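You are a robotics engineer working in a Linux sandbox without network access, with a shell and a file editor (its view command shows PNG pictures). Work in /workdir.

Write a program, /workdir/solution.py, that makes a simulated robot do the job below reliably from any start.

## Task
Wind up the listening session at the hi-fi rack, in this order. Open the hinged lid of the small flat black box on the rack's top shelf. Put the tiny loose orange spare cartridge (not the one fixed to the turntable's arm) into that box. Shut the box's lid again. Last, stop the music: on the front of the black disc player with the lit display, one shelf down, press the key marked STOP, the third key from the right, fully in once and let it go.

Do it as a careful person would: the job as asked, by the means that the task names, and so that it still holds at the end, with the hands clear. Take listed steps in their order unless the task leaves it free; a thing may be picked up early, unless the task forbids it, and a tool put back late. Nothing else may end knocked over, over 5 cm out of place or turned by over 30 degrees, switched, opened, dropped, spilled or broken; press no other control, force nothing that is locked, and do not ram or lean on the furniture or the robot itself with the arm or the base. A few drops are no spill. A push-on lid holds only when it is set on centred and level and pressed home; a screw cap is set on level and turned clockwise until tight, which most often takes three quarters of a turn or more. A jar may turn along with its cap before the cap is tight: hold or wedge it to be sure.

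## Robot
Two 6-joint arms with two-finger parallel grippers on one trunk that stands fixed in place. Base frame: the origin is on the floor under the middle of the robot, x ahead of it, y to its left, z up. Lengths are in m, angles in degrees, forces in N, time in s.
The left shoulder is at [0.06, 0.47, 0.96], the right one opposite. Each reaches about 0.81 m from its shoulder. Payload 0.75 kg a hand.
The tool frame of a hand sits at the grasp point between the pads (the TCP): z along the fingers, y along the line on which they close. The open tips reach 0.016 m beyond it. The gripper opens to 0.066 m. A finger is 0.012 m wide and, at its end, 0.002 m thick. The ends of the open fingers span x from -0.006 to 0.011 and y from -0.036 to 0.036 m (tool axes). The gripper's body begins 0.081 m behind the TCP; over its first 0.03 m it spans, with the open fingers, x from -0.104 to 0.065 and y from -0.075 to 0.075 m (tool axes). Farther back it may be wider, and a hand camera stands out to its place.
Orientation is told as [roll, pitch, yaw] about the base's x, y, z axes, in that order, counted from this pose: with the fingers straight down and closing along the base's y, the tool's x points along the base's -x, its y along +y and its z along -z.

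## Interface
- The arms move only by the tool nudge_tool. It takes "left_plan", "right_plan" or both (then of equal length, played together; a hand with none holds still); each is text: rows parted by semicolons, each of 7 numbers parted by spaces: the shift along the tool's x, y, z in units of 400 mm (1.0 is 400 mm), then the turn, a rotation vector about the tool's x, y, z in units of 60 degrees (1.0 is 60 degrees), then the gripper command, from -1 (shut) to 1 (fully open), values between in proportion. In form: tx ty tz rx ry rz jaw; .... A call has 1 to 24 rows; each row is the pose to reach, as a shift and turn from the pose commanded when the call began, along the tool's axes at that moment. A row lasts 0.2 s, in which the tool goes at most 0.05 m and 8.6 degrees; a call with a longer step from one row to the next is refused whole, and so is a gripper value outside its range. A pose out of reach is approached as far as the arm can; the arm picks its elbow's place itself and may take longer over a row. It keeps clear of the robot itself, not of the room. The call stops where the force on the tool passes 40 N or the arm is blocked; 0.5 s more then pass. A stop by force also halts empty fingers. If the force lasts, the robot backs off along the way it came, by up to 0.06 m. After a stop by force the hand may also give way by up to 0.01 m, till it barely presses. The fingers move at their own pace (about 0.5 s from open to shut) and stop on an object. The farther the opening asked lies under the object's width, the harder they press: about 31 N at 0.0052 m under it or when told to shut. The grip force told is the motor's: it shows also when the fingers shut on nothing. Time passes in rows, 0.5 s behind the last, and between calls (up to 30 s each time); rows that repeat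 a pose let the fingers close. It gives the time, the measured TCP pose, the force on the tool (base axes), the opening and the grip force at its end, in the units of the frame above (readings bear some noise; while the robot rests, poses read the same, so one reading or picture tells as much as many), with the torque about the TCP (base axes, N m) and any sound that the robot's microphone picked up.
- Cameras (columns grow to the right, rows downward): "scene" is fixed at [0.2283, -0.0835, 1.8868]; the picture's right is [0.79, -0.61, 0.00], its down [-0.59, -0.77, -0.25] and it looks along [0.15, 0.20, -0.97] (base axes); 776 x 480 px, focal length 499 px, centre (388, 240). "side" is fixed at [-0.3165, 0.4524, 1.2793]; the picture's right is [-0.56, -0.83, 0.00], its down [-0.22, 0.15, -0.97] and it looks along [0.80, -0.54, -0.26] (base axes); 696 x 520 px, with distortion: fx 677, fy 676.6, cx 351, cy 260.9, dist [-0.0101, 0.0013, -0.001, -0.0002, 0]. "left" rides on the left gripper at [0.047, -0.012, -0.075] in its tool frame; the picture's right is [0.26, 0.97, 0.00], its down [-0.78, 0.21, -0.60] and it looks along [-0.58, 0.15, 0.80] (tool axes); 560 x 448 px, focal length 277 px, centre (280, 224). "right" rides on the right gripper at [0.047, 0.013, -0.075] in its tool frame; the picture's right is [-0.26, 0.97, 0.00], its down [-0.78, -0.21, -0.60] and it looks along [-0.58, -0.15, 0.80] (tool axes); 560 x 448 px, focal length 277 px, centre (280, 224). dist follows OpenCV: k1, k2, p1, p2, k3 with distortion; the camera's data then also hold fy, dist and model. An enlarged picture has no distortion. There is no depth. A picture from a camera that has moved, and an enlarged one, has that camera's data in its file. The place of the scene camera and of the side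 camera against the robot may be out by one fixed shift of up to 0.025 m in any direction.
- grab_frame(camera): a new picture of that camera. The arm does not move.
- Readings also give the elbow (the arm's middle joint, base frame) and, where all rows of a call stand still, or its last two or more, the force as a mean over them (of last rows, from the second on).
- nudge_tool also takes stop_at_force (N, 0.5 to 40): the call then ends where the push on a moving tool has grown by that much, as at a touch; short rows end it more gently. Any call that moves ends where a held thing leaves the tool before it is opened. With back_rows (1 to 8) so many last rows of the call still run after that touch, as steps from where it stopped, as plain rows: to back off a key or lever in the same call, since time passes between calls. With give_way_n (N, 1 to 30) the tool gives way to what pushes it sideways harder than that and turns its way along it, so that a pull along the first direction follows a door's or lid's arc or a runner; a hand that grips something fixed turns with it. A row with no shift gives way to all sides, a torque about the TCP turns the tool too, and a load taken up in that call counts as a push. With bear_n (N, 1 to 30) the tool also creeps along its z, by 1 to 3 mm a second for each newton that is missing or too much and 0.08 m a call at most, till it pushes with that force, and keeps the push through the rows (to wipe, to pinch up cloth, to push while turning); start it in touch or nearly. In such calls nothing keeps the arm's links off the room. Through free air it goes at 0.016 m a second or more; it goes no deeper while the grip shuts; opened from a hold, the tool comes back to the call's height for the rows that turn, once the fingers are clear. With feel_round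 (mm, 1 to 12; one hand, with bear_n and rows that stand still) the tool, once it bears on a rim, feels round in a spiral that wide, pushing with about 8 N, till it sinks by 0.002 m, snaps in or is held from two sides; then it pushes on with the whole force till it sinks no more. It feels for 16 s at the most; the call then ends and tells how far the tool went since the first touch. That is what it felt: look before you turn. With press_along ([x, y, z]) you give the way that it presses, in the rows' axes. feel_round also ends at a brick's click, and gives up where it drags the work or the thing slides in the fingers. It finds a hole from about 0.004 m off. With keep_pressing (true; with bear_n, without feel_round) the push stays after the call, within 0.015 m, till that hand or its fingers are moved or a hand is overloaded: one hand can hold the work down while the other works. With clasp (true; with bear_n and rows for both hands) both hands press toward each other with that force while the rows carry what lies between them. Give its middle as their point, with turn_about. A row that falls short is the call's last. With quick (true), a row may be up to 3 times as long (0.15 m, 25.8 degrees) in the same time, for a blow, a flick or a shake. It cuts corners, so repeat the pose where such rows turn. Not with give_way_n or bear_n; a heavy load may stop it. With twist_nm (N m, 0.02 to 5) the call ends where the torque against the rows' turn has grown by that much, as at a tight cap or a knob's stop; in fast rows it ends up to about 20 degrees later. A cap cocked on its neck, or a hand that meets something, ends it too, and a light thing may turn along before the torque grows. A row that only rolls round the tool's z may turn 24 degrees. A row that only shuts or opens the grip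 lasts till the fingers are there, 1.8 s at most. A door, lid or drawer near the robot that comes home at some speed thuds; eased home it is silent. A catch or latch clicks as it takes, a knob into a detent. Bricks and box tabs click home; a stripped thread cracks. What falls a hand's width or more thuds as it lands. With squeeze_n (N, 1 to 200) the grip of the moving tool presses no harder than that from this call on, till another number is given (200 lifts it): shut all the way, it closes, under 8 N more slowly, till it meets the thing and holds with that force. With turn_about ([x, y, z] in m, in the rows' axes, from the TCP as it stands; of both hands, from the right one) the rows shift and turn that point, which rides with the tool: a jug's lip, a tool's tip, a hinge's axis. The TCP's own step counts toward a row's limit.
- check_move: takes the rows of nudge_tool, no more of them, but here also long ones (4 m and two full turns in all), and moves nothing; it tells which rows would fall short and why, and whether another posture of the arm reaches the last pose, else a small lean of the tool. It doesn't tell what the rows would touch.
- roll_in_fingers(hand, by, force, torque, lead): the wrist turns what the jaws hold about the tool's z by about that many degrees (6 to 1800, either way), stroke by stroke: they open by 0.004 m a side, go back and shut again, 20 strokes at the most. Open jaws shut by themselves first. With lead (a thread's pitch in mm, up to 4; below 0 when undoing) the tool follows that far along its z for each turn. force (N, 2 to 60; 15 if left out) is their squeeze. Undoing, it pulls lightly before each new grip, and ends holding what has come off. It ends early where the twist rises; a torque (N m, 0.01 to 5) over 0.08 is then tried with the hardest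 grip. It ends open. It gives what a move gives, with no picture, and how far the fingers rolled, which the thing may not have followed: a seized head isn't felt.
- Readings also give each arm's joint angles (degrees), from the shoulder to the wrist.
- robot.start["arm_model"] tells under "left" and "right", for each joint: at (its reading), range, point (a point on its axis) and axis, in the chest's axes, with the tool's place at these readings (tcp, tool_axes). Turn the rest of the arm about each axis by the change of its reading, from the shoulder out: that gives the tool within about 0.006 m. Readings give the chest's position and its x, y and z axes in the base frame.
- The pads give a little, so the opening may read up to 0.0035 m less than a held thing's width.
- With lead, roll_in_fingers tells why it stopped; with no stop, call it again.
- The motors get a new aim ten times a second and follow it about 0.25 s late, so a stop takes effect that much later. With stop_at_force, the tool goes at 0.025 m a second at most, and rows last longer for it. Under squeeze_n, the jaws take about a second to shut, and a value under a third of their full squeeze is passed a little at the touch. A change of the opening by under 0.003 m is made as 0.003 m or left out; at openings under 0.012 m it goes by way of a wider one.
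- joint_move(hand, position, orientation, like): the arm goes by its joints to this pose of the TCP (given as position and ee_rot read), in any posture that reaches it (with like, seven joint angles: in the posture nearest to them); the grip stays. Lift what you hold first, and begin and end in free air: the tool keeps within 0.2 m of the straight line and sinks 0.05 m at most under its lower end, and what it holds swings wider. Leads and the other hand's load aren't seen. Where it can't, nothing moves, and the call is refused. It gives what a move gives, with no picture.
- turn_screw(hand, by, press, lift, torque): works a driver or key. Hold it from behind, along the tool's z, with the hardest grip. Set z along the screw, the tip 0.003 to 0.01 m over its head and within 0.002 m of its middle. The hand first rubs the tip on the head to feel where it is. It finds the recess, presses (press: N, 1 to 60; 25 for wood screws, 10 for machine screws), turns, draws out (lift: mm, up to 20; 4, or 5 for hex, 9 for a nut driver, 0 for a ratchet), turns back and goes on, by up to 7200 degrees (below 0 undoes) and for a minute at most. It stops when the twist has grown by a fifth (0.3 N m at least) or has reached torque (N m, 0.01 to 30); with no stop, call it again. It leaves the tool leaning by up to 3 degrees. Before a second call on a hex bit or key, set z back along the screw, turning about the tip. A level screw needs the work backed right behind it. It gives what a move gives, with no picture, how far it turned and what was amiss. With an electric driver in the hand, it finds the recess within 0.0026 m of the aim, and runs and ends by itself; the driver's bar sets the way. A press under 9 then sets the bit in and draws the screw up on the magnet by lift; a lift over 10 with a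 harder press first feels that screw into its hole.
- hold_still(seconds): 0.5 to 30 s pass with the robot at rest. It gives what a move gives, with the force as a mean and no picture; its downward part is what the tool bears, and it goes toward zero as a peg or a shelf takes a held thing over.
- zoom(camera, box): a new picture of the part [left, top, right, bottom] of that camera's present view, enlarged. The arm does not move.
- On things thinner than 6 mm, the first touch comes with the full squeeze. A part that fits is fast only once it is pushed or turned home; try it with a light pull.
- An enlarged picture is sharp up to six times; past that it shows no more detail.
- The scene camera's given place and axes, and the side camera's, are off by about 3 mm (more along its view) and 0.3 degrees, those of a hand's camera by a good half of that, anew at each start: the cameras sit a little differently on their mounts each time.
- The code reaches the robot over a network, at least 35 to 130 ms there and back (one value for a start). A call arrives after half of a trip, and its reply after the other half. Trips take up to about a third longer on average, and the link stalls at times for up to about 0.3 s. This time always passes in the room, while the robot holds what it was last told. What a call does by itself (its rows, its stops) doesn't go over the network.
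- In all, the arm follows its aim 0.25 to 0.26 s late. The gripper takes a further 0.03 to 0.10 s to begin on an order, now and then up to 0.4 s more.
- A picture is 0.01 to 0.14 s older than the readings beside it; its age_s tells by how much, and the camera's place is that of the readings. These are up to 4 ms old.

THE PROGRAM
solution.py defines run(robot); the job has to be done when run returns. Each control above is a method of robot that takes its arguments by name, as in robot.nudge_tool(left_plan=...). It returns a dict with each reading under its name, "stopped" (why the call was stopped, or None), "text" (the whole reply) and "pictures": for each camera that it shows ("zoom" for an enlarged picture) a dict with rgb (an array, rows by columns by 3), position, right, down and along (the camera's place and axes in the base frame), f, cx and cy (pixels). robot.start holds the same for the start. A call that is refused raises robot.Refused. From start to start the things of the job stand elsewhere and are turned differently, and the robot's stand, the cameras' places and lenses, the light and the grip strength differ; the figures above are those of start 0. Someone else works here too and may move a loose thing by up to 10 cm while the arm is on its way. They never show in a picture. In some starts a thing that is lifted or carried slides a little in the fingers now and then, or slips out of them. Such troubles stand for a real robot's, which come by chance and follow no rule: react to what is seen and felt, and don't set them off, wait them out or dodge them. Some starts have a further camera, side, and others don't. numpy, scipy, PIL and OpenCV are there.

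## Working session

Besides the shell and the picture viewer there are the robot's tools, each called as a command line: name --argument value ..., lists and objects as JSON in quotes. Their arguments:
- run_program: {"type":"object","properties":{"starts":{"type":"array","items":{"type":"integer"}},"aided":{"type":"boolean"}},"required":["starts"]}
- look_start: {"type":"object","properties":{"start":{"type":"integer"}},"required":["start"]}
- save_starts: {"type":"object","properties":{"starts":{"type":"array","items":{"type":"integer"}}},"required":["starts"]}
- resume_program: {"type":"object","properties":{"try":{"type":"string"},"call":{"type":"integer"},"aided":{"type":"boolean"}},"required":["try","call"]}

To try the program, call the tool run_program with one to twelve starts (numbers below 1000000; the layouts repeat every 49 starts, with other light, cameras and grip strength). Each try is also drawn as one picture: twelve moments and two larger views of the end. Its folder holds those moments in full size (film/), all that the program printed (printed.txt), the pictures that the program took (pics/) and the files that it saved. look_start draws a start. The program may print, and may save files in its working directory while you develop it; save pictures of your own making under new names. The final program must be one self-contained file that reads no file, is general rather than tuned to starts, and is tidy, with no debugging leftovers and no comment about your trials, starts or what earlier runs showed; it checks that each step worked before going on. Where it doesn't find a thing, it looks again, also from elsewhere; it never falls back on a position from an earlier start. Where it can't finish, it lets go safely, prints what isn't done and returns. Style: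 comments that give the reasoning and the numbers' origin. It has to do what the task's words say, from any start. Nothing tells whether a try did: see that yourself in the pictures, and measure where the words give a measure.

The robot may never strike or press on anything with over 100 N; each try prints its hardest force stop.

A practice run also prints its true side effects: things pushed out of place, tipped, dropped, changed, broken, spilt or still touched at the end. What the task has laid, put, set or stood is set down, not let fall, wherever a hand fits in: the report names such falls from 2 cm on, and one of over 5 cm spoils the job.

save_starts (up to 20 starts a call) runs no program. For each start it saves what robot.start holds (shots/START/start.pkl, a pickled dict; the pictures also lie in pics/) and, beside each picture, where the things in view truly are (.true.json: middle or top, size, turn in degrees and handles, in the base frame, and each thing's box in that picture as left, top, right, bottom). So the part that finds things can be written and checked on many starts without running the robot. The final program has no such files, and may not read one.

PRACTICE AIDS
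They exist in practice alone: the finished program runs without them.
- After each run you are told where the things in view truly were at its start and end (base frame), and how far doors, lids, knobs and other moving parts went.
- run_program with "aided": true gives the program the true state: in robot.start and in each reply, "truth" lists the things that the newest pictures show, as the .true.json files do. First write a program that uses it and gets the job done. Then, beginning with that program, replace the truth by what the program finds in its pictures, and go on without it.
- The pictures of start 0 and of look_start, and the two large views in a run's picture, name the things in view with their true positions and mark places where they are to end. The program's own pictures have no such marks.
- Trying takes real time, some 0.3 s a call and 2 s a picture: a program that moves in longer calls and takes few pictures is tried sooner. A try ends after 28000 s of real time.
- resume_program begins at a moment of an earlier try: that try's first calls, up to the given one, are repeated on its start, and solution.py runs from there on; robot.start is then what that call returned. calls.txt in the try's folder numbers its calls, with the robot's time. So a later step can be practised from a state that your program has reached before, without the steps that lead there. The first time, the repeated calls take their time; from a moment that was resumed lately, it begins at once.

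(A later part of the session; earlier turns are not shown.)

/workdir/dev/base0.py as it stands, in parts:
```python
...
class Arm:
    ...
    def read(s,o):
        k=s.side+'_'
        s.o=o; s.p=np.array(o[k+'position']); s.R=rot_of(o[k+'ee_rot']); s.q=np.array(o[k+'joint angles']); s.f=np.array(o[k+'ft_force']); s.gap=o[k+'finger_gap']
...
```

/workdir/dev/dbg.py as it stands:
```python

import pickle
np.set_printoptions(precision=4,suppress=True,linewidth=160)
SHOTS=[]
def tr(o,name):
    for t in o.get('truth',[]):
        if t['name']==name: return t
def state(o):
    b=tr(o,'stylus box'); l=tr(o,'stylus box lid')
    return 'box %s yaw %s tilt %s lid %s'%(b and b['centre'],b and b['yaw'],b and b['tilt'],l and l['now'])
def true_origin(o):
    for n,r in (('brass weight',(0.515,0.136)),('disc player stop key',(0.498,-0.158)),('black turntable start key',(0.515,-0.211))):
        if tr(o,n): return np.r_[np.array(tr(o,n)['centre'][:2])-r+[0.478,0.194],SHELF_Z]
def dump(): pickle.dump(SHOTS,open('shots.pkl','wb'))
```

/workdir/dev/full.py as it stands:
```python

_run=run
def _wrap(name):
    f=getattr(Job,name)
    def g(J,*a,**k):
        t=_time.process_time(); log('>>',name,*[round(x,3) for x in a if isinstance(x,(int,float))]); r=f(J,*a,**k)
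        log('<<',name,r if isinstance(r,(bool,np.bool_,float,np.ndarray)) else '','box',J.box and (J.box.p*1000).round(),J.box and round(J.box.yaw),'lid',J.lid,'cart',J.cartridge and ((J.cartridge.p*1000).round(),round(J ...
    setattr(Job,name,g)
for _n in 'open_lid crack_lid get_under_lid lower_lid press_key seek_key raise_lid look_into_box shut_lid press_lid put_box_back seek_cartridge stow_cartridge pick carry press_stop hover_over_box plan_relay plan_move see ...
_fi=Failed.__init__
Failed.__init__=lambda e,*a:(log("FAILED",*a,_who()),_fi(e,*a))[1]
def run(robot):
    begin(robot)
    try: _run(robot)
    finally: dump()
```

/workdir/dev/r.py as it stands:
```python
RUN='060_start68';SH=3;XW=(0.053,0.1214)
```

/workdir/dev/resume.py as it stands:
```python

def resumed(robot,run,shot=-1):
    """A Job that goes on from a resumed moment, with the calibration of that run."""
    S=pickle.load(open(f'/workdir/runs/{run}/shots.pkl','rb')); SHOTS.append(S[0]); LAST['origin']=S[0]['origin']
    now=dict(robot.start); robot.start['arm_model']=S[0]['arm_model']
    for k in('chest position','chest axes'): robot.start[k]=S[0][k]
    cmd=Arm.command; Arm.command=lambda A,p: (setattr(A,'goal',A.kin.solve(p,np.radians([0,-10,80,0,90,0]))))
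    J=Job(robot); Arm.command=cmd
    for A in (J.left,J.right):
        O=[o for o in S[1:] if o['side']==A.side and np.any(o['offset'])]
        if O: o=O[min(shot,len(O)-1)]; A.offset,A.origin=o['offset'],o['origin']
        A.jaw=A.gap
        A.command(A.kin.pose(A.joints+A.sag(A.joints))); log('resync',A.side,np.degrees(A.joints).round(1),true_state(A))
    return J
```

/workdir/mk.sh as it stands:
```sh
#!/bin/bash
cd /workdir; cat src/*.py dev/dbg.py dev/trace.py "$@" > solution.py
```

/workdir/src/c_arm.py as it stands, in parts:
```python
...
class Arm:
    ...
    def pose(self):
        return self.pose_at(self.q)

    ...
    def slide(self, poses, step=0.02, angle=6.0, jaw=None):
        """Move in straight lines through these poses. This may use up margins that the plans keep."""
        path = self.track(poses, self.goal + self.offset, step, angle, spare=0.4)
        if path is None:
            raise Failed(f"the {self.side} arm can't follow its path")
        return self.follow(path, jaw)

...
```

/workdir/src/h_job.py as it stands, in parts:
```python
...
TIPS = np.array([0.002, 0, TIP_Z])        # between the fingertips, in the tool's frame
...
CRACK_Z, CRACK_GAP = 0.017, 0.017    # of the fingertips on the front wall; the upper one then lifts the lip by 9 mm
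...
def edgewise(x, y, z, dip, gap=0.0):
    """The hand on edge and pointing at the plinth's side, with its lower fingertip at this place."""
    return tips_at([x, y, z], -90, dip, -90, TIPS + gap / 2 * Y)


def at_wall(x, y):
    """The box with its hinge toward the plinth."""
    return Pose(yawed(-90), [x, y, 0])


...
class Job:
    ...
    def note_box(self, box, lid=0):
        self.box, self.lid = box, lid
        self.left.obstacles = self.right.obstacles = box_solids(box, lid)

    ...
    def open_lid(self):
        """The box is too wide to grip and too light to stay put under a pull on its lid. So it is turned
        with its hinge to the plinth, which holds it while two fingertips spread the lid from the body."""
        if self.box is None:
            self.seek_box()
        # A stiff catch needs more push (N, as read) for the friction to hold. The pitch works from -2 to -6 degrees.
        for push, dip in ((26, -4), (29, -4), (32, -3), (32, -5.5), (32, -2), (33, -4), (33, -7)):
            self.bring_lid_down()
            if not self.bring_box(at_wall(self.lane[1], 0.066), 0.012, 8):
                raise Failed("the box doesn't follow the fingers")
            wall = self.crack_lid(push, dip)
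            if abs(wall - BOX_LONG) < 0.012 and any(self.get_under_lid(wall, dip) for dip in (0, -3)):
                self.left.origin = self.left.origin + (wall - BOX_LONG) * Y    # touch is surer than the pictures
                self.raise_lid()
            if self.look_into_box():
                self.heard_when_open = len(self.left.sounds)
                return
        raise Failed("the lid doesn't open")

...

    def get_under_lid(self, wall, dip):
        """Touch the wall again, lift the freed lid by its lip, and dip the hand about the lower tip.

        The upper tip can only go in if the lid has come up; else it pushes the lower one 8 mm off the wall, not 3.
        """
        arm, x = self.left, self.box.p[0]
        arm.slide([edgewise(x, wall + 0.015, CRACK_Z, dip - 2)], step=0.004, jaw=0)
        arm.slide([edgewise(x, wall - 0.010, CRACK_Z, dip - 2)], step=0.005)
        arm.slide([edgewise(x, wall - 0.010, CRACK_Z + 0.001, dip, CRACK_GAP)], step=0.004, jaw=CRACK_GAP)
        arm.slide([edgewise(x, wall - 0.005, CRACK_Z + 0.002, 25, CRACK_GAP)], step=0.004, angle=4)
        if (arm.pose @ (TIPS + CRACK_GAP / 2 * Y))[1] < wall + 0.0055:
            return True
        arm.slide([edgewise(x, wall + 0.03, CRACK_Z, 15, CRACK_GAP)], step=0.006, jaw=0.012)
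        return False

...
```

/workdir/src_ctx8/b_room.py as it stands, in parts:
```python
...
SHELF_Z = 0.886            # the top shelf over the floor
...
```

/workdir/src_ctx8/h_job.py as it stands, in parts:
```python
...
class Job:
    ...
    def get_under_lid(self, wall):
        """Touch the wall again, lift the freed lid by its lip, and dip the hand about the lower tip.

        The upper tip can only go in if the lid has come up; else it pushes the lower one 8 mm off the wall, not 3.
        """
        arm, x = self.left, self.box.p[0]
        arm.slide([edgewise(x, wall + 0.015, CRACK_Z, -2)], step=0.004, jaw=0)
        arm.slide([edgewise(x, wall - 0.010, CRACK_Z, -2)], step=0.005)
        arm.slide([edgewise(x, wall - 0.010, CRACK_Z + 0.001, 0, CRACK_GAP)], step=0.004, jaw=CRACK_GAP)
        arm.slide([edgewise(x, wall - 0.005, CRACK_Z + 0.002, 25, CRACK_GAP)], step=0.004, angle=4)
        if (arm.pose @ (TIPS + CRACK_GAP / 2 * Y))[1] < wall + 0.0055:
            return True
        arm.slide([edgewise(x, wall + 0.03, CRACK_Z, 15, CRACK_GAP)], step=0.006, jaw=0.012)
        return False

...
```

resume_program --try "060_start68" --call 68 --aided true

```text
start 68: the program ran to its end; ended at 275 s after 77 calls; force stops 0; side effects: stylus box was pushed out of place; picture: runs/067_start68/film.png
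truly, at the start (base frame, m): stylus box lid middle [0.429, 0.245, 0.916], turned to -0.0 degrees (shut 0.0, open 105.0); spare cartridge middle [0.402, -0.073, 0.893], turned 176.0 degrees; stylus box middle [0.43, 0.245, 0.899], turned -90.0 degrees; disc player stop key middle [0.448, -0.158, 0.701], slid to -0.0 (shut 0.0, open 0.002); brass weight middle [0.465, 0.136, 0.986], turned -90.0 degrees; black turntable start key middle [0.465, -0.211, 0.98], slid to -0.0 (shut 0.0, open 0.002); black turntable speed key middle [0.465, -0.171, 0.98], slid to -0.0 (shut 0.0, open 0.002); fir cone middle [0.501, -0.778, 0.967], turned -96.0 degrees; record middle [0.64, 0.004, 0.995], turned -90.0 degrees; turntable lid middle [0.621, -0.046, 1.028], turned to -0.0 degrees (shut 0.0, open 75.0); fir cone middle [0.49, 0.035, 0.791], turned -86.0 degrees; black turntable platter middle [0.64, 0.004, 0.981], turned to -0.0 degrees (shut 0.0, open 360.0)
truly, at the end (base frame, m): stylus box lid middle [0.515, 0.255, 0.923], turned to 6.9 degrees (shut 0.0, open 105.0); spare cartridge middle [0.402, -0.073, 0.893], turned 176.0 degrees; stylus box middle [0.515, 0.255, 0.899], turned -179.0 degrees; disc player stop key middle [0.448, -0.158, 0.701], slid to -0.0 (shut 0.0, open 0.002); brass weight middle [0.465, 0.136, 0.986], turned -90.0 degrees; disc player power key middle [0.448, 0.135, 0.675], slid to -0.0 (shut 0.0, open 0.002); fir cone middle [0.49, 0.035, 0.791], turned -86.0 degrees; disc tray middle [0.541, 0.075, 0.726], slid to 0.0 (shut 0.0, open 0.15); black turntable platter middle [0.64, 0.004, 0.981], turned to 0.0 degrees (shut 0.0, open 360.0); record middle [0.64, 0.004, 0.995], turned -90.0 degrees; black turntable start key middle [0.465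, -0.211, 0.98], slid to -0.0 (shut 0.0, open 0.002); fir cone middle [0.545, -0.038, 0.79], turned -93.0 degrees; black turntable middle [0.627, -0.046, 0.952], turned -90.0 degrees; black turntable speed key middle [0.465, -0.171, 0.98], slid to -0.0 (shut 0.0, open 0.002); turntable lid middle [0.621, -0.046, 1.028], turned to -0.0 degrees (shut 0.0, open 75.0); disc player open key middle [0.448, -0.03, 0.701], slid to -0.0 (shut 0.0, open 0.002)
truly, parts that move: stylus box lid turns from 0 (shut) to 105 (open) degrees: -0 at the start, -0 to 8.4 on the way, 6.9 at the end; disc player stop key slides from 0 (shut) to 2 (open) mm: -0 at the start, -0 to -0 on the way, -0 at the end; black turntable start key slides from 0 (shut) to 2 (open) mm: -0 at the start, -0 to -0 on the way, -0 at the end; black turntable speed key slides from 0 (shut) to 2 (open) mm: -0 at the start, -0 to -0 on the way, -0 at the end; turntable lid turns from 0 (shut) to 75 (open) degrees: -0 at the start, -0 to -0 on the way, -0 at the end; black turntable platter turns from 0 (shut) to 360 (open) degrees: -0 at the start, -0 to -0 on the way, 0 at the end; disc player power key slides from 0 (shut) to 2 (open) mm: -0 at the start, -0 to -0 on the way, -0 at the end; disc tray slides from 0 (shut) to 150 (open) mm: 0 at the start, 0 to 0 on the way, 0 at the end
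-4.5 True ['2.6/16', '5.1/13']
-4.5 True ['2.6/16', '4.3/16']
-4.5 True ['2.6/15', '4.9/15']
-3 True ['2.6/16', '4.7/15']
-3 True ['2.6/15', '4.6/15']
-3 True ['2.6/15', '4.4/15']
-1.5 True ['2.6/18', '6.5/13']
-1.5 True ['2.6/15', '4.7/16']
-1.5 True ['2.6/17', '4.8/13']
0 True ['2.5/17', '4.1/13']
0 True ['2.5/17', '5.3/13']
0 True ['2.5/17', '5.3/13']
1.5 True ['2.5/19', '5.6/13']
1.5 True ['2.5/16', '5.9/13']
1.5 True ['2.5/17', '4.1/13']
```

```bash
cd /workdir; cat > dev/p72.py <<'EOF'
def run(robot):
    J=resumed(robot,RUN,SH); A=J.left; x,wall=XW; J.note_box(at_wall(x,0.061)); out=[]
    st=lambda: '%.1f/%d/%d'%(tr(A.reply,'stylus box lid')['now'],round(1000*(tr(A.reply,'stylus box')['centre'][2]-SHELF_Z)),1000*(A.pose@TIPS)[2])
    for dip,rise in list(product((0,-2),(.002,.005,.008)))*3:
        A.slide([edgewise(x, wall + 0.015, CRACK_Z, dip - 2)], step=0.004, jaw=0)
        A.slide([edgewise(x, wall - 0.010, CRACK_Z, dip - 2)], step=0.005)
        A.slide([edgewise(x, wall - 0.010, CRACK_Z + 0.001, dip, CRACK_GAP)], step=0.004, jaw=CRACK_GAP); a=st()
        A.slide([edgewise(x, wall - 0.005, CRACK_Z + rise, 25, CRACK_GAP)], step=0.004, angle=4); b=st()
        y=(A.pose @ (TIPS + CRACK_GAP / 2 * Y))[1]-wall
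        A.slide([edgewise(x, wall + 0.03, CRACK_Z, 15, CRACK_GAP)], step=0.006, jaw=0.012)
        out.append((dip,rise,a,b,round(y*1000,1)))
    for o in sorted(out,key=lambda o:o[:2]): print(*o)
EOF
echo "RUN='060_start73';SH=3;XW=(0.048,0.1159)" > dev/r.py; ./mk.sh dev/resume.py dev/r.py dev/p72.py
for r in 060_start69; do t=$(grep -m1 -B1 '<< crack_lid' runs/$r/trace.txt | head -1 | grep -o ' t[0-9]* tip' | tr -dc 0-9); grep -m1 '<< crack_lid' runs/$r/trace.txt | cut -c1-80; awk -v t=$t '$2>t-1.5 && $2<t+1.5' runs/$r/calls.txt; grep -c hover_over_b: runs/$r/trace.txt; done
```

```text
<< crack_lid 0.11790359380556889 box [54. 74.  0.] -86 lid 0 cart None cpu 0.2
57 112.6 s nudge_tool
58 114.5 s nudge_tool
8
```

resume_program --try "060_start73" --call 67 --aided true

```text
start 73: the program ran to its end; ended at 314 s after 92 calls; force stops 0; side effects: stylus box was pushed out of place; picture: runs/068_start73/film.png
truly, at the start (base frame, m): stylus box lid middle [0.429, 0.095, 0.916], turned to -0.0 degrees (shut 0.0, open 105.0); spare cartridge middle [0.406, -0.305, 0.893], turned -2.0 degrees; stylus box middle [0.43, 0.095, 0.899], turned -90.0 degrees; disc player stop key middle [0.448, -0.308, 0.701], slid to -0.0 (shut 0.0, open 0.002); brass weight middle [0.465, -0.014, 0.986], turned -90.0 degrees; black turntable speed key middle [0.465, -0.321, 0.98], slid to -0.0 (shut 0.0, open 0.002); black turntable start key middle [0.465, -0.361, 0.98], slid to -0.0 (shut 0.0, open 0.002); turntable lid middle [0.621, -0.196, 1.028], turned to -0.0 degrees (shut 0.0, open 75.0); record middle [0.64, -0.146, 0.995], turned -90.0 degrees; black turntable platter middle [0.64, -0.146, 0.981], turned to -0.0 degrees (shut 0.0,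 open 360.0); fir cone middle [0.49, -0.115, 0.791], turned -86.0 degrees; black turntable middle [0.627, -0.196, 0.952], turned -90.0 degrees
truly, at the end (base frame, m): stylus box lid middle [0.511, 0.105, 0.926], turned to 9.6 degrees (shut 0.0, open 105.0); spare cartridge middle [0.406, -0.305, 0.893], turned -2.0 degrees; stylus box middle [0.511, 0.106, 0.899], turned -179.0 degrees; disc player stop key middle [0.448, -0.308, 0.701], slid to -0.0 (shut 0.0, open 0.002); brass weight middle [0.465, -0.014, 0.986], turned -90.0 degrees; disc player power key middle [0.448, -0.015, 0.675], slid to -0.0 (shut 0.0, open 0.002); black turntable start key middle [0.465, -0.361, 0.98], slid to -0.0 (shut 0.0, open 0.002); fir cone middle [0.49, -0.115, 0.791], turned -86.0 degrees; disc tray middle [0.541, -0.075, 0.726], slid to 0.0 (shut 0.0, open 0.15); black turntable speed key middle [0.465, -0.321, 0.98], slid to -0.0 (shut 0.0, open 0.002); black turntable platter middle [0.64, -0.146, 0.981], turned to 0.0 degrees (shut 0.0, open 360.0); record middle [0.64, -0.146, 0.995], turned -90.0 degrees; fir cone middle [0.545, -0.188, 0.79], turned -93.0 degrees; black turntable middle [0.627, -0.196, 0.952], turned -90.0 degrees; disc player open key middle [0.448, -0.18, 0.701], slid to -0.0 (shut 0.0, open 0.002); turntable lid middle [0.621, -0.196, 1.028], turned to -0.0 degrees (shut 0.0, open 75.0)
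truly, parts that move: stylus box lid turns from 0 (shut) to 105 (open) degrees: -0 at the start, -0 to 10.3 on the way, 9.6 at the end; disc player stop key slides from 0 (shut) to 2 (open) mm: -0 at the start, -0 to -0 on the way, -0 at the end; black turntable speed key slides from 0 (shut) to 2 (open) mm: -0 at the start, -0 to -0 on the way, -0 at the end; black turntable start key slides from 0 (shut) to 2 (open) mm: -0 at the start, -0 to -0 on the way, -0 at the end; turntable lid turns from 0 (shut) to 75 (open) degrees: -0 at the start, -0 to -0 on the way, -0 at the end; black turntable platter turns from 0 (shut) to 360 (open) degrees: -0 at the start, -0 to -0 on the way, 0 at the end; disc player power key slides from 0 (shut) to 2 (open) mm: -0 at the start, -0 to -0 on the way, -0 at the end; disc tray slides from 0 (shut) to 150 (open) mm: 0 at the start, 0 to 0 on the way, 0 at the end
-2 0.002 2.6/16/18 4.7/16/21 3.5
-2 0.002 2.6/16/19 4.8/16/23 2.9
-2 0.002 2.6/17/21 3.5/15/23 5.6
-2 0.005 2.6/16/18 5.6/16/24 3.5
-2 0.005 2.6/19/20 8.7/13/27 2.2
-2 0.005 2.7/15/20 6.0/16/27 3.1
-2 0.008 2.6/19/19 9.7/13/29 2.0
-2 0.008 2.6/15/19 7.6/16/29 2.8
-2 0.008 2.6/16/20 7.2/16/30 2.9
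0 0.002 2.6/16/17 2.7/14/19 7.2
0 0.002 2.6/16/17 3.0/14/19 6.9
0 0.002 2.6/16/19 6.6/13/23 2.8
0 0.005 2.6/18/16 7.7/13/25 3.0
0 0.005 2.6/16/18 8.1/13/25 2.8
0 0.005 2.6/17/19 8.5/13/26 2.3
0 0.008 2.6/17/18 9.6/13/28 2.1
0 0.008 2.6/16/19 10.2/13/30 2.0
0 0.008 2.6/17/20 10.3/13/30 1.8
```

```bash
cd /workdir; sed -i 's/product((0,-2),(.002,.005,.008)))\*3/product((0,),(.002,.006,.009)))*3/' dev/p72.py; echo "RUN='060_start69';SH=3;XW=(0.054,0.1179)" > dev/r.py; ./mk.sh dev/resume.py dev/r.py dev/p72.py
```

```text
(no output)
```

resume_program --try "060_start69" --call 57 --aided true

```text
start 69: the program ran to its end; ended at 202 s after 47 calls; force stops 0; side effects: stylus box was pushed out of place; picture: runs/069_start69/film.png
truly, at the start (base frame, m): stylus box lid middle [0.432, 0.35, 0.916], turned to -0.0 degrees (shut 0.0, open 105.0); spare cartridge middle [0.354, -0.031, 0.893], turned -168.0 degrees; stylus box middle [0.431, 0.35, 0.899], turned 83.0 degrees; disc player stop key middle [0.398, -0.058, 0.701], slid to -0.0 (shut 0.0, open 0.002); brass weight middle [0.415, 0.236, 0.986], turned -90.0 degrees; fir cone middle [0.451, -0.678, 0.967], turned -96.0 degrees; fir cone middle [0.399, -0.805, 0.965], turned 76.0 degrees; black turntable start key middle [0.415, -0.111, 0.98], slid to -0.0 (shut 0.0, open 0.002); record middle [0.59, 0.104, 0.995], turned -90.0 degrees
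truly, at the end (base frame, m): stylus box lid middle [0.432, 0.355, 0.926], turned to 9.3 degrees (shut 0.0, open 105.0); spare cartridge middle [0.354, -0.031, 0.893], turned -168.0 degrees; stylus box middle [0.432, 0.355, 0.899], turned -180.0 degrees; disc player stop key middle [0.398, -0.058, 0.701], slid to -0.0 (shut 0.0, open 0.002); brass weight middle [0.415, 0.236, 0.986], turned -90.0 degrees; disc tray middle [0.491, 0.175, 0.726], slid to 0.0 (shut 0.0, open 0.15); fir cone middle [0.451, -0.678, 0.967], turned -96.0 degrees; black turntable platter middle [0.59, 0.104, 0.981], turned to 0.0 degrees (shut 0.0, open 360.0); record middle [0.59, 0.104, 0.995], turned -90.0 degrees; black turntable middle [0.577, 0.054, 0.952], turned -90.0 degrees; fir cone middle [0.399, -0.805, 0.965], turned 76.0 degrees; turntable lid middle [0.571, 0.054, 1.028], turned to -0.0 degrees (shut 0.0, open 75.0); disc player open key middle [0.398, 0.07, 0.701], slid to -0.0 (shut 0.0, open 0.002)
truly, parts that move: stylus box lid turns from 0 (shut) to 105 (open) degrees: -0 at the start, -0 to 10.5 on the way, 9.3 at the end; disc player stop key slides from 0 (shut) to 2 (open) mm: -0 at the start, -0 to -0 on the way, -0 at the end; black turntable start key slides from 0 (shut) to 2 (open) mm: -0 at the start, -0 to -0 on the way, -0 at the end; turntable lid turns from 0 (shut) to 75 (open) degrees: -0 at the start, -0 to -0 on the way, -0 at the end; black turntable platter turns from 0 (shut) to 360 (open) degrees: -0 at the start, -0 to -0 on the way, 0 at the end; black turntable speed key slides from 0 (shut) to 2 (open) mm: -0 at the start, -0 to -0 on the way, -0 at the end; disc tray slides from 0 (shut) to 150 (open) mm: 0 at the start, 0 to 0 on the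 way, 0 at the end; disc player open key slides from 0 (shut) to 2 (open) mm: -0 at the start, -0 to -0 on the way, -0 at the end
0 0.002 2.5/18/20 6.9/13/22 2.6
0 0.002 2.5/18/19 3.3/15/21 7.8
0 0.002 2.5/18/19 6.4/13/22 2.8
0 0.006 2.5/18/20 9.2/14/26 2.3
0 0.006 2.5/18/21 9.2/13/27 2.0
0 0.006 2.5/18/19 8.7/13/26 2.4
0 0.009 2.5/18/19 10.4/13/29 2.1
0 0.009 2.5/18/19 10.5/13/29 1.9
0 0.009 2.5/18/19 10.4/14/29 2.0
```

```bash
cd /workdir; python3 - <<'EOF'
p='src/h_job.py'; s=open(p).read()
s=s.replace("any(self.get_under_lid(wall, dip) for dip in (0, -3))","any(self.get_under_lid(wall, rise) for rise in (0.0055, 0.009))")
s=s.replace("def get_under_lid(self, wall, dip):","def get_under_lid(self, wall, rise):")
s=s.replace("CRACK_Z, dip - 2)","CRACK_Z, -2)").replace("CRACK_Z + 0.001, dip, CRACK_GAP)","CRACK_Z + 0.001, 0, CRACK_GAP)")
s=s.replace("CRACK_Z + 0.002, 25, CRACK_GAP)","CRACK_Z + rise, 25, CRACK_GAP)")
s=s.replace('"""Touch the wall again, lift the freed lid by its lip, and dip the hand about the lower tip.','"""Touch the wall again, catch the freed lid by its lip, and dip the hand while it rises by this much.')
open(p,'w').write(s)
EOF
./mk.sh dev/full.py
```

```text
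(no output)
```

run_program --starts '[59,60,61,62,63,64,65,66,71,72]' --aided true

```text
start 59: the program ran to its end; ended at 361 s after 174 calls; force stops 0; side effects: none; picture: runs/070_start59/film.png
truly, at the start (base frame, m): stylus box lid middle [0.479, 0.245, 0.916], turned to -0.0 degrees (shut 0.0, open 105.0); spare cartridge middle [0.454, -0.095, 0.893], turned 169.0 degrees; stylus box middle [0.48, 0.245, 0.899], turned -90.0 degrees; disc player stop key middle [0.498, -0.158, 0.701], slid to -0.0 (shut 0.0, open 0.002); brass weight middle [0.515, 0.136, 0.986], turned -90.0 degrees; black turntable start key middle [0.515, -0.211, 0.98], slid to -0.0 (shut 0.0, open 0.002); black turntable speed key middle [0.515, -0.171, 0.98], slid to -0.0 (shut 0.0, open 0.002); fir cone middle [0.551, -0.778, 0.967], turned -96.0 degrees
truly, at the end (base frame, m): stylus box lid middle [0.479, 0.25, 0.916], turned to -0.0 degrees (shut 0.0, open 105.0); spare cartridge middle [0.468, 0.26, 0.899], turned -116.0 degrees; stylus box middle [0.48, 0.25, 0.899], turned -94.0 degrees; disc player stop key middle [0.498, -0.158, 0.701], slid to -0.0 (shut 0.0, open 0.002); black turntable start key middle [0.515, -0.211, 0.98], slid to -0.0 (shut 0.0, open 0.002)
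truly, parts that move: stylus box lid turns from 0 (shut) to 105 (open) degrees: -0 at the start, -0 to 90 on the way, -0 at the end; disc player stop key slides from 0 (shut) to 2 (open) mm: -0 at the start, -0 to 2 on the way, -0 at the end; black turntable start key slides from 0 (shut) to 2 (open) mm: -0 at the start, -0 to -0 on the way, -0 at the end; black turntable speed key slides from 0 (shut) to 2 (open) mm: -0 at the start, -0 to -0 on the way, -0 at the end; turntable lid turns from 0 (shut) to 75 (open) degrees: -0 at the start, -0 to -0 on the way, -0 at the end; black turntable platter turns from 0 (shut) to 360 (open) degrees: -0 at the start, -0 to -0 on the way, -0 at the end; disc player open key slides from 0 (shut) to 2 (open) mm: -0 at the start, -0 to -0 on the way, -0 at the end; disc tray slides from 0 (shut) to 150 (open) mm: 0 at the start, 0 to 0 on the way, 0 at the end
Done.

start 60: the program ran to its end; ended at 349 s after 168 calls; force stops 0; side effects: none; picture: runs/070_start60/film.png
truly, at the start (base frame, m): stylus box lid middle [0.546, 0.251, 0.916], turned to -0.0 degrees (shut 0.0, open 105.0); spare cartridge middle [0.454, -0.118, 0.893], turned -174.0 degrees; stylus box middle [0.547, 0.251, 0.899], turned -96.0 degrees; disc player stop key middle [0.498, -0.158, 0.701], slid to -0.0 (shut 0.0, open 0.002); black turntable start key middle [0.515, -0.211, 0.98], slid to -0.0 (shut 0.0, open 0.002); black turntable speed key middle [0.515, -0.171, 0.98], slid to -0.0 (shut 0.0, open 0.002); fir cone middle [0.553, 0.872, 0.967], turned -86.0 degrees; fir cone middle [0.551, -0.778, 0.967], turned -96.0 degrees
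truly, at the end (base frame, m): stylus box lid middle [0.468, 0.251, 0.916], turned to -0.0 degrees (shut 0.0, open 105.0); spare cartridge middle [0.456, 0.255, 0.899], turned -93.0 degrees; stylus box middle [0.469, 0.251, 0.899], turned -95.0 degrees; disc player stop key middle [0.498, -0.158, 0.701], slid to -0.0 (shut 0.0, open 0.002); black turntable start key middle [0.515, -0.211, 0.98], slid to -0.0 (shut 0.0, open 0.002)
truly, parts that move: stylus box lid turns from 0 (shut) to 105 (open) degrees: -0 at the start, -0 to 90 on the way, -0 at the end; disc player stop key slides from 0 (shut) to 2 (open) mm: -0 at the start, -0 to 2 on the way, -0 at the end; black turntable start key slides from 0 (shut) to 2 (open) mm: -0 at the start, -0 to -0 on the way, -0 at the end; black turntable speed key slides from 0 (shut) to 2 (open) mm: -0 at the start, -0 to -0 on the way, -0 at the end; turntable lid turns from 0 (shut) to 75 (open) degrees: -0 at the start, -0 to -0 on the way, -0 at the end; black turntable platter turns from 0 (shut) to 360 (open) degrees: -0 at the start, -0 to -0 on the way, 0 at the end; disc tray slides from 0 (shut) to 150 (open) mm: 0 at the start, 0 to 0 on the way, 0 at the end; disc player open key slides from 0 (shut) to 2 (open) mm: -0 at the start, -0 to -0 on the way, -0 at the end
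Done.

start 61: the program ran to its end; ended at 388 s after 186 calls; force stops 0; side effects: none; picture: runs/070_start61/film.png
truly, at the start (base frame, m): stylus box lid middle [0.501, 0.258, 0.916], turned to -0.0 degrees (shut 0.0, open 105.0); spare cartridge middle [0.451, -0.172, 0.893], turned 161.0 degrees; stylus box middle [0.502, 0.258, 0.899], turned -86.0 degrees; disc player stop key middle [0.498, -0.158, 0.701], slid to -0.0 (shut 0.0, open 0.002); brass weight middle [0.515, 0.136, 0.986], turned -90.0 degrees; black turntable speed key middle [0.515, -0.171, 0.98], slid to -0.0 (shut 0.0, open 0.002); black turntable start key middle [0.515, -0.211, 0.98], slid to -0.0 (shut 0.0, open 0.002); turntable lid middle [0.671, -0.046, 1.028], turned to -0.0 degrees (shut 0.0, open 75.0); record middle [0.69, 0.004, 0.995], turned -90.0 degrees; black turntable platter middle [0.69, 0.004, 0.981], turned to -0.0 degrees (shut 0.0, open 360.0); fir cone middle [0.54, 0.035, 0.791], turned -86.0 degrees; black turntable middle [0.677, -0.046, 0.952], turned -90.0 degrees
truly, at the end (base frame, m): stylus box lid middle [0.504, 0.251, 0.916], turned to -0.0 degrees (shut 0.0, open 105.0); spare cartridge middle [0.489, 0.255, 0.899], turned -105.0 degrees; stylus box middle [0.505, 0.251, 0.899], turned -86.0 degrees; disc player stop key middle [0.498, -0.158, 0.701], slid to -0.0 (shut 0.0, open 0.002); black turntable start key middle [0.515, -0.211, 0.98], slid to -0.0 (shut 0.0, open 0.002)
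truly, parts that move: stylus box lid turns from 0 (shut) to 105 (open) degrees: -0 at the start, -0 to 90 on the way, -0 at the end; disc player stop key slides from 0 (shut) to 2 (open) mm: -0 at the start, -0 to 2 on the way, -0 at the end; black turntable speed key slides from 0 (shut) to 2 (open) mm: -0 at the start, -0 to -0 on the way, -0 at the end; black turntable start key slides from 0 (shut) to 2 (open) mm: -0 at the start, -0 to -0 on the way, -0 at the end; turntable lid turns from 0 (shut) to 75 (open) degrees: -0 at the start, -0 to -0 on the way, -0 at the end; black turntable platter turns from 0 (shut) to 360 (open) degrees: -0 at the start, -0 to -0 on the way, 0 at the end; disc tray slides from 0 (shut) to 150 (open) mm: 0 at the start, 0 to 0 on the way, 0 at the end; disc player open key slides from 0 (shut) to 2 (open) mm: -0 at the start, -0 to -0 on the way, -0 at the end
Done.

start 62: the program ran to its end; ended at 370 s after 171 calls; force stops 0; side effects: none; picture: runs/070_start62/film.png
truly, at the start (base frame, m): stylus box lid middle [0.429, 0.195, 0.916], turned to -0.0 degrees (shut 0.0, open 105.0); spare cartridge middle [0.402, -0.083, 0.893], turned -7.0 degrees; stylus box middle [0.43, 0.195, 0.899], turned -90.0 degrees; disc player stop key middle [0.448, -0.208, 0.701], slid to -0.0 (shut 0.0, open 0.002); brass weight middle [0.465, 0.086, 0.986], turned -90.0 degrees; black turntable start key middle [0.465, -0.261, 0.98], slid to -0.0 (shut 0.0, open 0.002); black turntable speed key middle [0.465, -0.221, 0.98], slid to -0.0 (shut 0.0, open 0.002); fir cone middle [0.501, -0.828, 0.967], turned -96.0 degrees
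truly, at the end (base frame, m): stylus box lid middle [0.427, 0.193, 0.916], turned to -0.0 degrees (shut 0.0, open 105.0); spare cartridge middle [0.416, 0.197, 0.899], turned 71.0 degrees; stylus box middle [0.428, 0.193, 0.899], turned -91.0 degrees; disc player stop key middle [0.448, -0.208, 0.701], slid to -0.0 (shut 0.0, open 0.002); black turntable start key middle [0.465, -0.261, 0.98], slid to -0.0 (shut 0.0, open 0.002); black turntable speed key middle [0.465, -0.221, 0.98], slid to -0.0 (shut 0.0, open 0.002)
truly, parts that move: stylus box lid turns from 0 (shut) to 105 (open) degrees: -0 at the start, -0 to 90 on the way, -0 at the end; disc player stop key slides from 0 (shut) to 2 (open) mm: -0 at the start, -0 to 2 on the way, -0 at the end; black turntable start key slides from 0 (shut) to 2 (open) mm: -0 at the start, -0 to -0 on the way, -0 at the end; black turntable speed key slides from 0 (shut) to 2 (open) mm: -0 at the start, -0 to -0 on the way, -0 at the end; turntable lid turns from 0 (shut) to 75 (open) degrees: -0 at the start, -0 to -0 on the way, -0 at the end; black turntable platter turns from 0 (shut) to 360 (open) degrees: -0 at the start, -0 to -0 on the way, 0 at the end; disc tray slides from 0 (shut) to 150 (open) mm: 0 at the start, 0 to 0 on the way, 0 at the end; disc player open key slides from 0 (shut) to 2 (open) mm: -0 at the start, -0 to -0 on the way, -0 at the end
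Done.

start 63: the program ran to its end; ended at 336 s after 163 calls; force stops 0; side effects: none; picture: runs/070_start63/film.png
truly, at the start (base frame, m): stylus box lid middle [0.49, 0.259, 0.916], turned to -0.0 degrees (shut 0.0, open 105.0); spare cartridge middle [0.457, -0.08, 0.893], turned -90.0 degrees; stylus box middle [0.491, 0.259, 0.899], turned -97.0 degrees; disc player stop key middle [0.498, -0.158, 0.701], slid to -0.0 (shut 0.0, open 0.002); brass weight middle [0.515, 0.136, 0.986], turned -90.0 degrees; black turntable start key middle [0.515, -0.211, 0.98], slid to -0.0 (shut 0.0, open 0.002); black turntable speed key middle [0.515, -0.171, 0.98], slid to -0.0 (shut 0.0, open 0.002); fir cone middle [0.551, -0.778, 0.967], turned -96.0 degrees
truly, at the end (base frame, m): stylus box lid middle [0.485, 0.26, 0.916], turned to -0.0 degrees (shut 0.0, open 105.0); spare cartridge middle [0.504, 0.252, 0.899], turned -30.0 degrees; stylus box middle [0.486, 0.26, 0.899], turned -96.0 degrees; disc player stop key middle [0.498, -0.158, 0.701], slid to -0.0 (shut 0.0, open 0.002); black turntable start key middle [0.515, -0.211, 0.98], slid to -0.0 (shut 0.0, open 0.002)
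truly, parts that move: stylus box lid turns from 0 (shut) to 105 (open) degrees: -0 at the start, -0 to 90 on the way, -0 at the end; disc player stop key slides from 0 (shut) to 2 (open) mm: -0 at the start, -0 to 2 on the way, -0 at the end; black turntable start key slides from 0 (shut) to 2 (open) mm: -0 at the start, -0 to -0 on the way, -0 at the end; black turntable speed key slides from 0 (shut) to 2 (open) mm: -0 at the start, -0 to -0 on the way, -0 at the end; turntable lid turns from 0 (shut) to 75 (open) degrees: -0 at the start, -0 to -0 on the way, -0 at the end; black turntable platter turns from 0 (shut) to 360 (open) degrees: -0 at the start, -0 to -0 on the way, -0 at the end; disc player open key slides from 0 (shut) to 2 (open) mm: -0 at the start, -0 to -0 on the way, -0 at the end; disc tray slides from 0 (shut) to 150 (open) mm: 0 at the start, 0 to 0 on the way, 0 at the end
Done.

start 64: the program ran to its end; ended at 366 s after 180 calls; force stops 0; side effects: none; picture: runs/070_start64/film.png
truly, at the start (base frame, m): stylus box lid middle [0.492, 0.304, 0.916], turned to -0.0 degrees (shut 0.0, open 105.0); spare cartridge middle [0.451, 0.069, 0.893], turned 94.0 degrees; stylus box middle [0.493, 0.304, 0.899], turned -85.0 degrees; disc player stop key middle [0.498, -0.108, 0.701], slid to -0.0 (shut 0.0, open 0.002); brass weight middle [0.515, 0.186, 0.986], turned -90.0 degrees; fir cone middle [0.551, -0.728, 0.967], turned -96.0 degrees; black turntable start key middle [0.515, -0.161, 0.98], slid to -0.0 (shut 0.0, open 0.002); black turntable speed key middle [0.515, -0.121, 0.98], slid to -0.0 (shut 0.0, open 0.002)
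truly, at the end (base frame, m): stylus box lid middle [0.491, 0.302, 0.916], turned to -0.0 degrees (shut 0.0, open 105.0); spare cartridge middle [0.477, 0.309, 0.899], turned 166.0 degrees; stylus box middle [0.492, 0.302, 0.899], turned -83.0 degrees; disc player stop key middle [0.498, -0.108, 0.701], slid to -0.0 (shut 0.0, open 0.002); brass weight middle [0.515, 0.186, 0.986], turned -90.0 degrees
truly, parts that move: stylus box lid turns from 0 (shut) to 105 (open) degrees: -0 at the start, -0 to 90 on the way, -0 at the end; disc player stop key slides from 0 (shut) to 2 (open) mm: -0 at the start, -0 to 2 on the way, -0 at the end; black turntable start key slides from 0 (shut) to 2 (open) mm: -0 at the start, -0 to -0 on the way, -0 at the end; black turntable speed key slides from 0 (shut) to 2 (open) mm: -0 at the start, -0 to -0 on the way, -0 at the end; turntable lid turns from 0 (shut) to 75 (open) degrees: -0 at the start, -0 to -0 on the way, -0 at the end; black turntable platter turns from 0 (shut) to 360 (open) degrees: -0 at the start, -0 to -0 on the way, 0 at the end; disc tray slides from 0 (shut) to 150 (open) mm: 0 at the start, 0 to 0 on the way, 0 at the end; disc player open key slides from 0 (shut) to 2 (open) mm: -0 at the start, -0 to -0 on the way, -0 at the end
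Done.

start 65: the program ran to its end; ended at 351 s after 173 calls; force stops 0; side effects: none; picture: runs/070_start65/film.png
truly, at the start (base frame, m): stylus box lid middle [0.529, 0.295, 0.916], turned to -0.0 degrees (shut 0.0, open 105.0); spare cartridge middle [0.501, 0.048, 0.893], turned 1.0 degrees; stylus box middle [0.53, 0.295, 0.899], turned -90.0 degrees; disc player stop key middle [0.548, -0.108, 0.701], slid to -0.0 (shut 0.0, open 0.002); brass weight middle [0.565, 0.186, 0.986], turned -90.0 degrees; fir cone middle [0.601, -0.728, 0.967], turned -96.0 degrees; black turntable start key middle [0.565, -0.161, 0.98], slid to -0.0 (shut 0.0, open 0.002)
truly, at the end (base frame, m): stylus box lid middle [0.528, 0.296, 0.916], turned to -0.0 degrees (shut 0.0, open 105.0); spare cartridge middle [0.514, 0.296, 0.899], turned 71.0 degrees; stylus box middle [0.529, 0.296, 0.899], turned -88.0 degrees; disc player stop key middle [0.548, -0.108, 0.701], slid to -0.0 (shut 0.0, open 0.002)
truly, parts that move: stylus box lid turns from 0 (shut) to 105 (open) degrees: -0 at the start, -0 to 90 on the way, -0 at the end; disc player stop key slides from 0 (shut) to 2 (open) mm: -0 at the start, -0 to -0 on the way, -0 at the end; black turntable start key slides from 0 (shut) to 2 (open) mm: -0 at the start, -0 to -0 on the way, -0 at the end; turntable lid turns from 0 (shut) to 75 (open) degrees: -0 at the start, -0 to -0 on the way, -0 at the end; black turntable platter turns from 0 (shut) to 360 (open) degrees: -0 at the start, -0 to -0 on the way, 0 at the end; black turntable speed key slides from 0 (shut) to 2 (open) mm: -0 at the start, -0 to -0 on the way, -0 at the end; disc player open key slides from 0 (shut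) to 2 (open) mm: -0 at the start, -0 to -0 on the way, -0 at the end; disc tray slides from 0 (shut) to 150 (open) mm: 0 at the start, 0 to 0 on the way, 0 at the end
Done.

start 66: the program ran to its end; ended at 346 s after 168 calls; force stops 0; side effects: none; picture: runs/070_start66/film.png
truly, at the start (base frame, m): stylus box lid middle [0.51, 0.306, 0.916], turned to -0.0 degrees (shut 0.0, open 105.0); spare cartridge middle [0.452, 0.004, 0.893], turned -175.0 degrees; stylus box middle [0.511, 0.306, 0.899], turned -96.0 degrees; disc player stop key middle [0.498, -0.108, 0.701], slid to -0.0 (shut 0.0, open 0.002); brass weight middle [0.515, 0.186, 0.986], turned -90.0 degrees; fir cone middle [0.551, -0.728, 0.967], turned -96.0 degrees; black turntable start key middle [0.515, -0.161, 0.98], slid to -0.0 (shut 0.0, open 0.002); black turntable speed key middle [0.515, -0.121, 0.98], slid to -0.0 (shut 0.0, open 0.002)
truly, at the end (base frame, m): stylus box lid middle [0.514, 0.305, 0.916], turned to -0.0 degrees (shut 0.0, open 105.0); spare cartridge middle [0.508, 0.315, 0.899], turned -120.0 degrees; stylus box middle [0.515, 0.304, 0.899], turned -100.0 degrees; disc player stop key middle [0.498, -0.108, 0.701], slid to -0.0 (shut 0.0, open 0.002); brass weight middle [0.515, 0.186, 0.986], turned -90.0 degrees
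truly, parts that move: stylus box lid turns from 0 (shut) to 105 (open) degrees: -0 at the start, -0 to 90 on the way, -0 at the end; disc player stop key slides from 0 (shut) to 2 (open) mm: -0 at the start, -0 to 2 on the way, -0 at the end; black turntable start key slides from 0 (shut) to 2 (open) mm: -0 at the start, -0 to -0 on the way, -0 at the end; black turntable speed key slides from 0 (shut) to 2 (open) mm: -0 at the start, -0 to -0 on the way, -0 at the end; turntable lid turns from 0 (shut) to 75 (open) degrees: -0 at the start, -0 to -0 on the way, -0 at the end; black turntable platter turns from 0 (shut) to 360 (open) degrees: -0 at the start, -0 to -0 on the way, 0 at the end; disc tray slides from 0 (shut) to 150 (open) mm: 0 at the start, 0 to 0 on the way, 0 at the end; disc player open key slides from 0 (shut) to 2 (open) mm: -0 at the start, -0 to -0 on the way, -0 at the end
Done.

start 71: the program ran to its end; ended at 335 s after 162 calls; force stops 0; side effects: none; picture: runs/070_start71/film.png
truly, at the start (base frame, m): stylus box lid middle [0.569, 0.263, 0.916], turned to -0.0 degrees (shut 0.0, open 105.0); spare cartridge middle [0.506, 0.036, 0.893], turned -5.0 degrees; stylus box middle [0.568, 0.263, 0.899], turned 98.0 degrees; disc player stop key middle [0.548, -0.158, 0.701], slid to -0.0 (shut 0.0, open 0.002); brass weight middle [0.565, 0.136, 0.986], turned -90.0 degrees; black turntable speed key middle [0.565, -0.171, 0.98], slid to -0.0 (shut 0.0, open 0.002); black turntable start key middle [0.565, -0.211, 0.98], slid to -0.0 (shut 0.0, open 0.002); turntable lid middle [0.721, -0.046, 1.028], turned to -0.0 degrees (shut 0.0, open 75.0)
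truly, at the end (base frame, m): stylus box lid middle [0.568, 0.27, 0.916], turned to -0.0 degrees (shut 0.0, open 105.0); spare cartridge middle [0.581, 0.261, 0.899], turned -98.0 degrees; stylus box middle [0.567, 0.269, 0.899], turned 104.0 degrees; disc player stop key middle [0.548, -0.158, 0.701], slid to -0.0 (shut 0.0, open 0.002)
truly, parts that move: stylus box lid turns from 0 (shut) to 105 (open) degrees: -0 at the start, -0 to 90 on the way, -0 at the end; disc player stop key slides from 0 (shut) to 2 (open) mm: -0 at the start, -0 to 2 on the way, -0 at the end; black turntable speed key slides from 0 (shut) to 2 (open) mm: -0 at the start, -0 to -0 on the way, -0 at the end; black turntable start key slides from 0 (shut) to 2 (open) mm: -0 at the start, -0 to -0 on the way, -0 at the end; turntable lid turns from 0 (shut) to 75 (open) degrees: -0 at the start, -0 to -0 on the way, -0 at the end; black turntable platter turns from 0 (shut) to 360 (open) degrees: -0 at the start, -0 to -0 on the way, 0 at the end; disc tray slides from 0 (shut) to 150 (open) mm: 0 at the start, 0 to 0 on the way, 0 at the end; disc player open key slides from 0 (shut) to 2 (open) mm: -0 at the start, -0 to -0 on the way, -0 at the end
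Done.

start 72: the program ran to its end; ended at 361 s after 173 calls; force stops 0; side effects: none; picture: runs/070_start72/film.png
truly, at the start (base frame, m): stylus box lid middle [0.423, 0.202, 0.916], turned to -0.0 degrees (shut 0.0, open 105.0); spare cartridge middle [0.407, -0.13, 0.893], turned -90.0 degrees; stylus box middle [0.422, 0.202, 0.899], turned 96.0 degrees; disc player stop key middle [0.448, -0.208, 0.701], slid to -0.0 (shut 0.0, open 0.002); brass weight middle [0.465, 0.086, 0.986], turned -90.0 degrees; black turntable start key middle [0.465, -0.261, 0.98], slid to -0.0 (shut 0.0, open 0.002); black turntable speed key middle [0.465, -0.221, 0.98], slid to -0.0 (shut 0.0, open 0.002); record middle [0.64, -0.046, 0.995], turned -90.0 degrees; turntable lid middle [0.621, -0.096, 1.028], turned to -0.0 degrees (shut 0.0, open 75.0); black turntable platter middle [0.64, -0.046, 0.981], turned to -0.0 degrees (shut 0.0, open 360.0); fir cone middle [0.49, -0.015, 0.791], turned -86.0 degrees; fir cone middle [0.501, -0.828, 0.967], turned -96.0 degrees
truly, at the end (base frame, m): stylus box lid middle [0.423, 0.206, 0.916], turned to -0.0 degrees (shut 0.0, open 105.0); spare cartridge middle [0.433, 0.198, 0.899], turned 171.0 degrees; stylus box middle [0.422, 0.206, 0.899], turned 101.0 degrees; disc player stop key middle [0.448, -0.208, 0.701], slid to -0.0 (shut 0.0, open 0.002); black turntable start key middle [0.465, -0.261, 0.98], slid to -0.0 (shut 0.0, open 0.002); black turntable speed key middle [0.465, -0.221, 0.98], slid to -0.0 (shut 0.0, open 0.002)
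truly, parts that move: stylus box lid turns from 0 (shut) to 105 (open) degrees: -0 at the start, -0 to 90 on the way, -0 at the end; disc player stop key slides from 0 (shut) to 2 (open) mm: -0 at the start, -0 to 2 on the way, -0 at the end; black turntable start key slides from 0 (shut) to 2 (open) mm: -0 at the start, -0 to -0 on the way, -0 at the end; black turntable speed key slides from 0 (shut) to 2 (open) mm: -0 at the start, -0 to -0 on the way, -0 at the end; turntable lid turns from 0 (shut) to 75 (open) degrees: -0 at the start, -0 to -0 on the way, -0 at the end; black turntable platter turns from 0 (shut) to 360 (open) degrees: -0 at the start, -0 to -0 on the way, 0 at the end; disc tray slides from 0 (shut) to 150 (open) mm: 0 at the start, 0 to 0 on the way, 0 at the end; disc player open key slides from 0 (shut) to 2 (open) mm: -0 at the start, -0 to -0 on the way, -0 at the end
Done.
```

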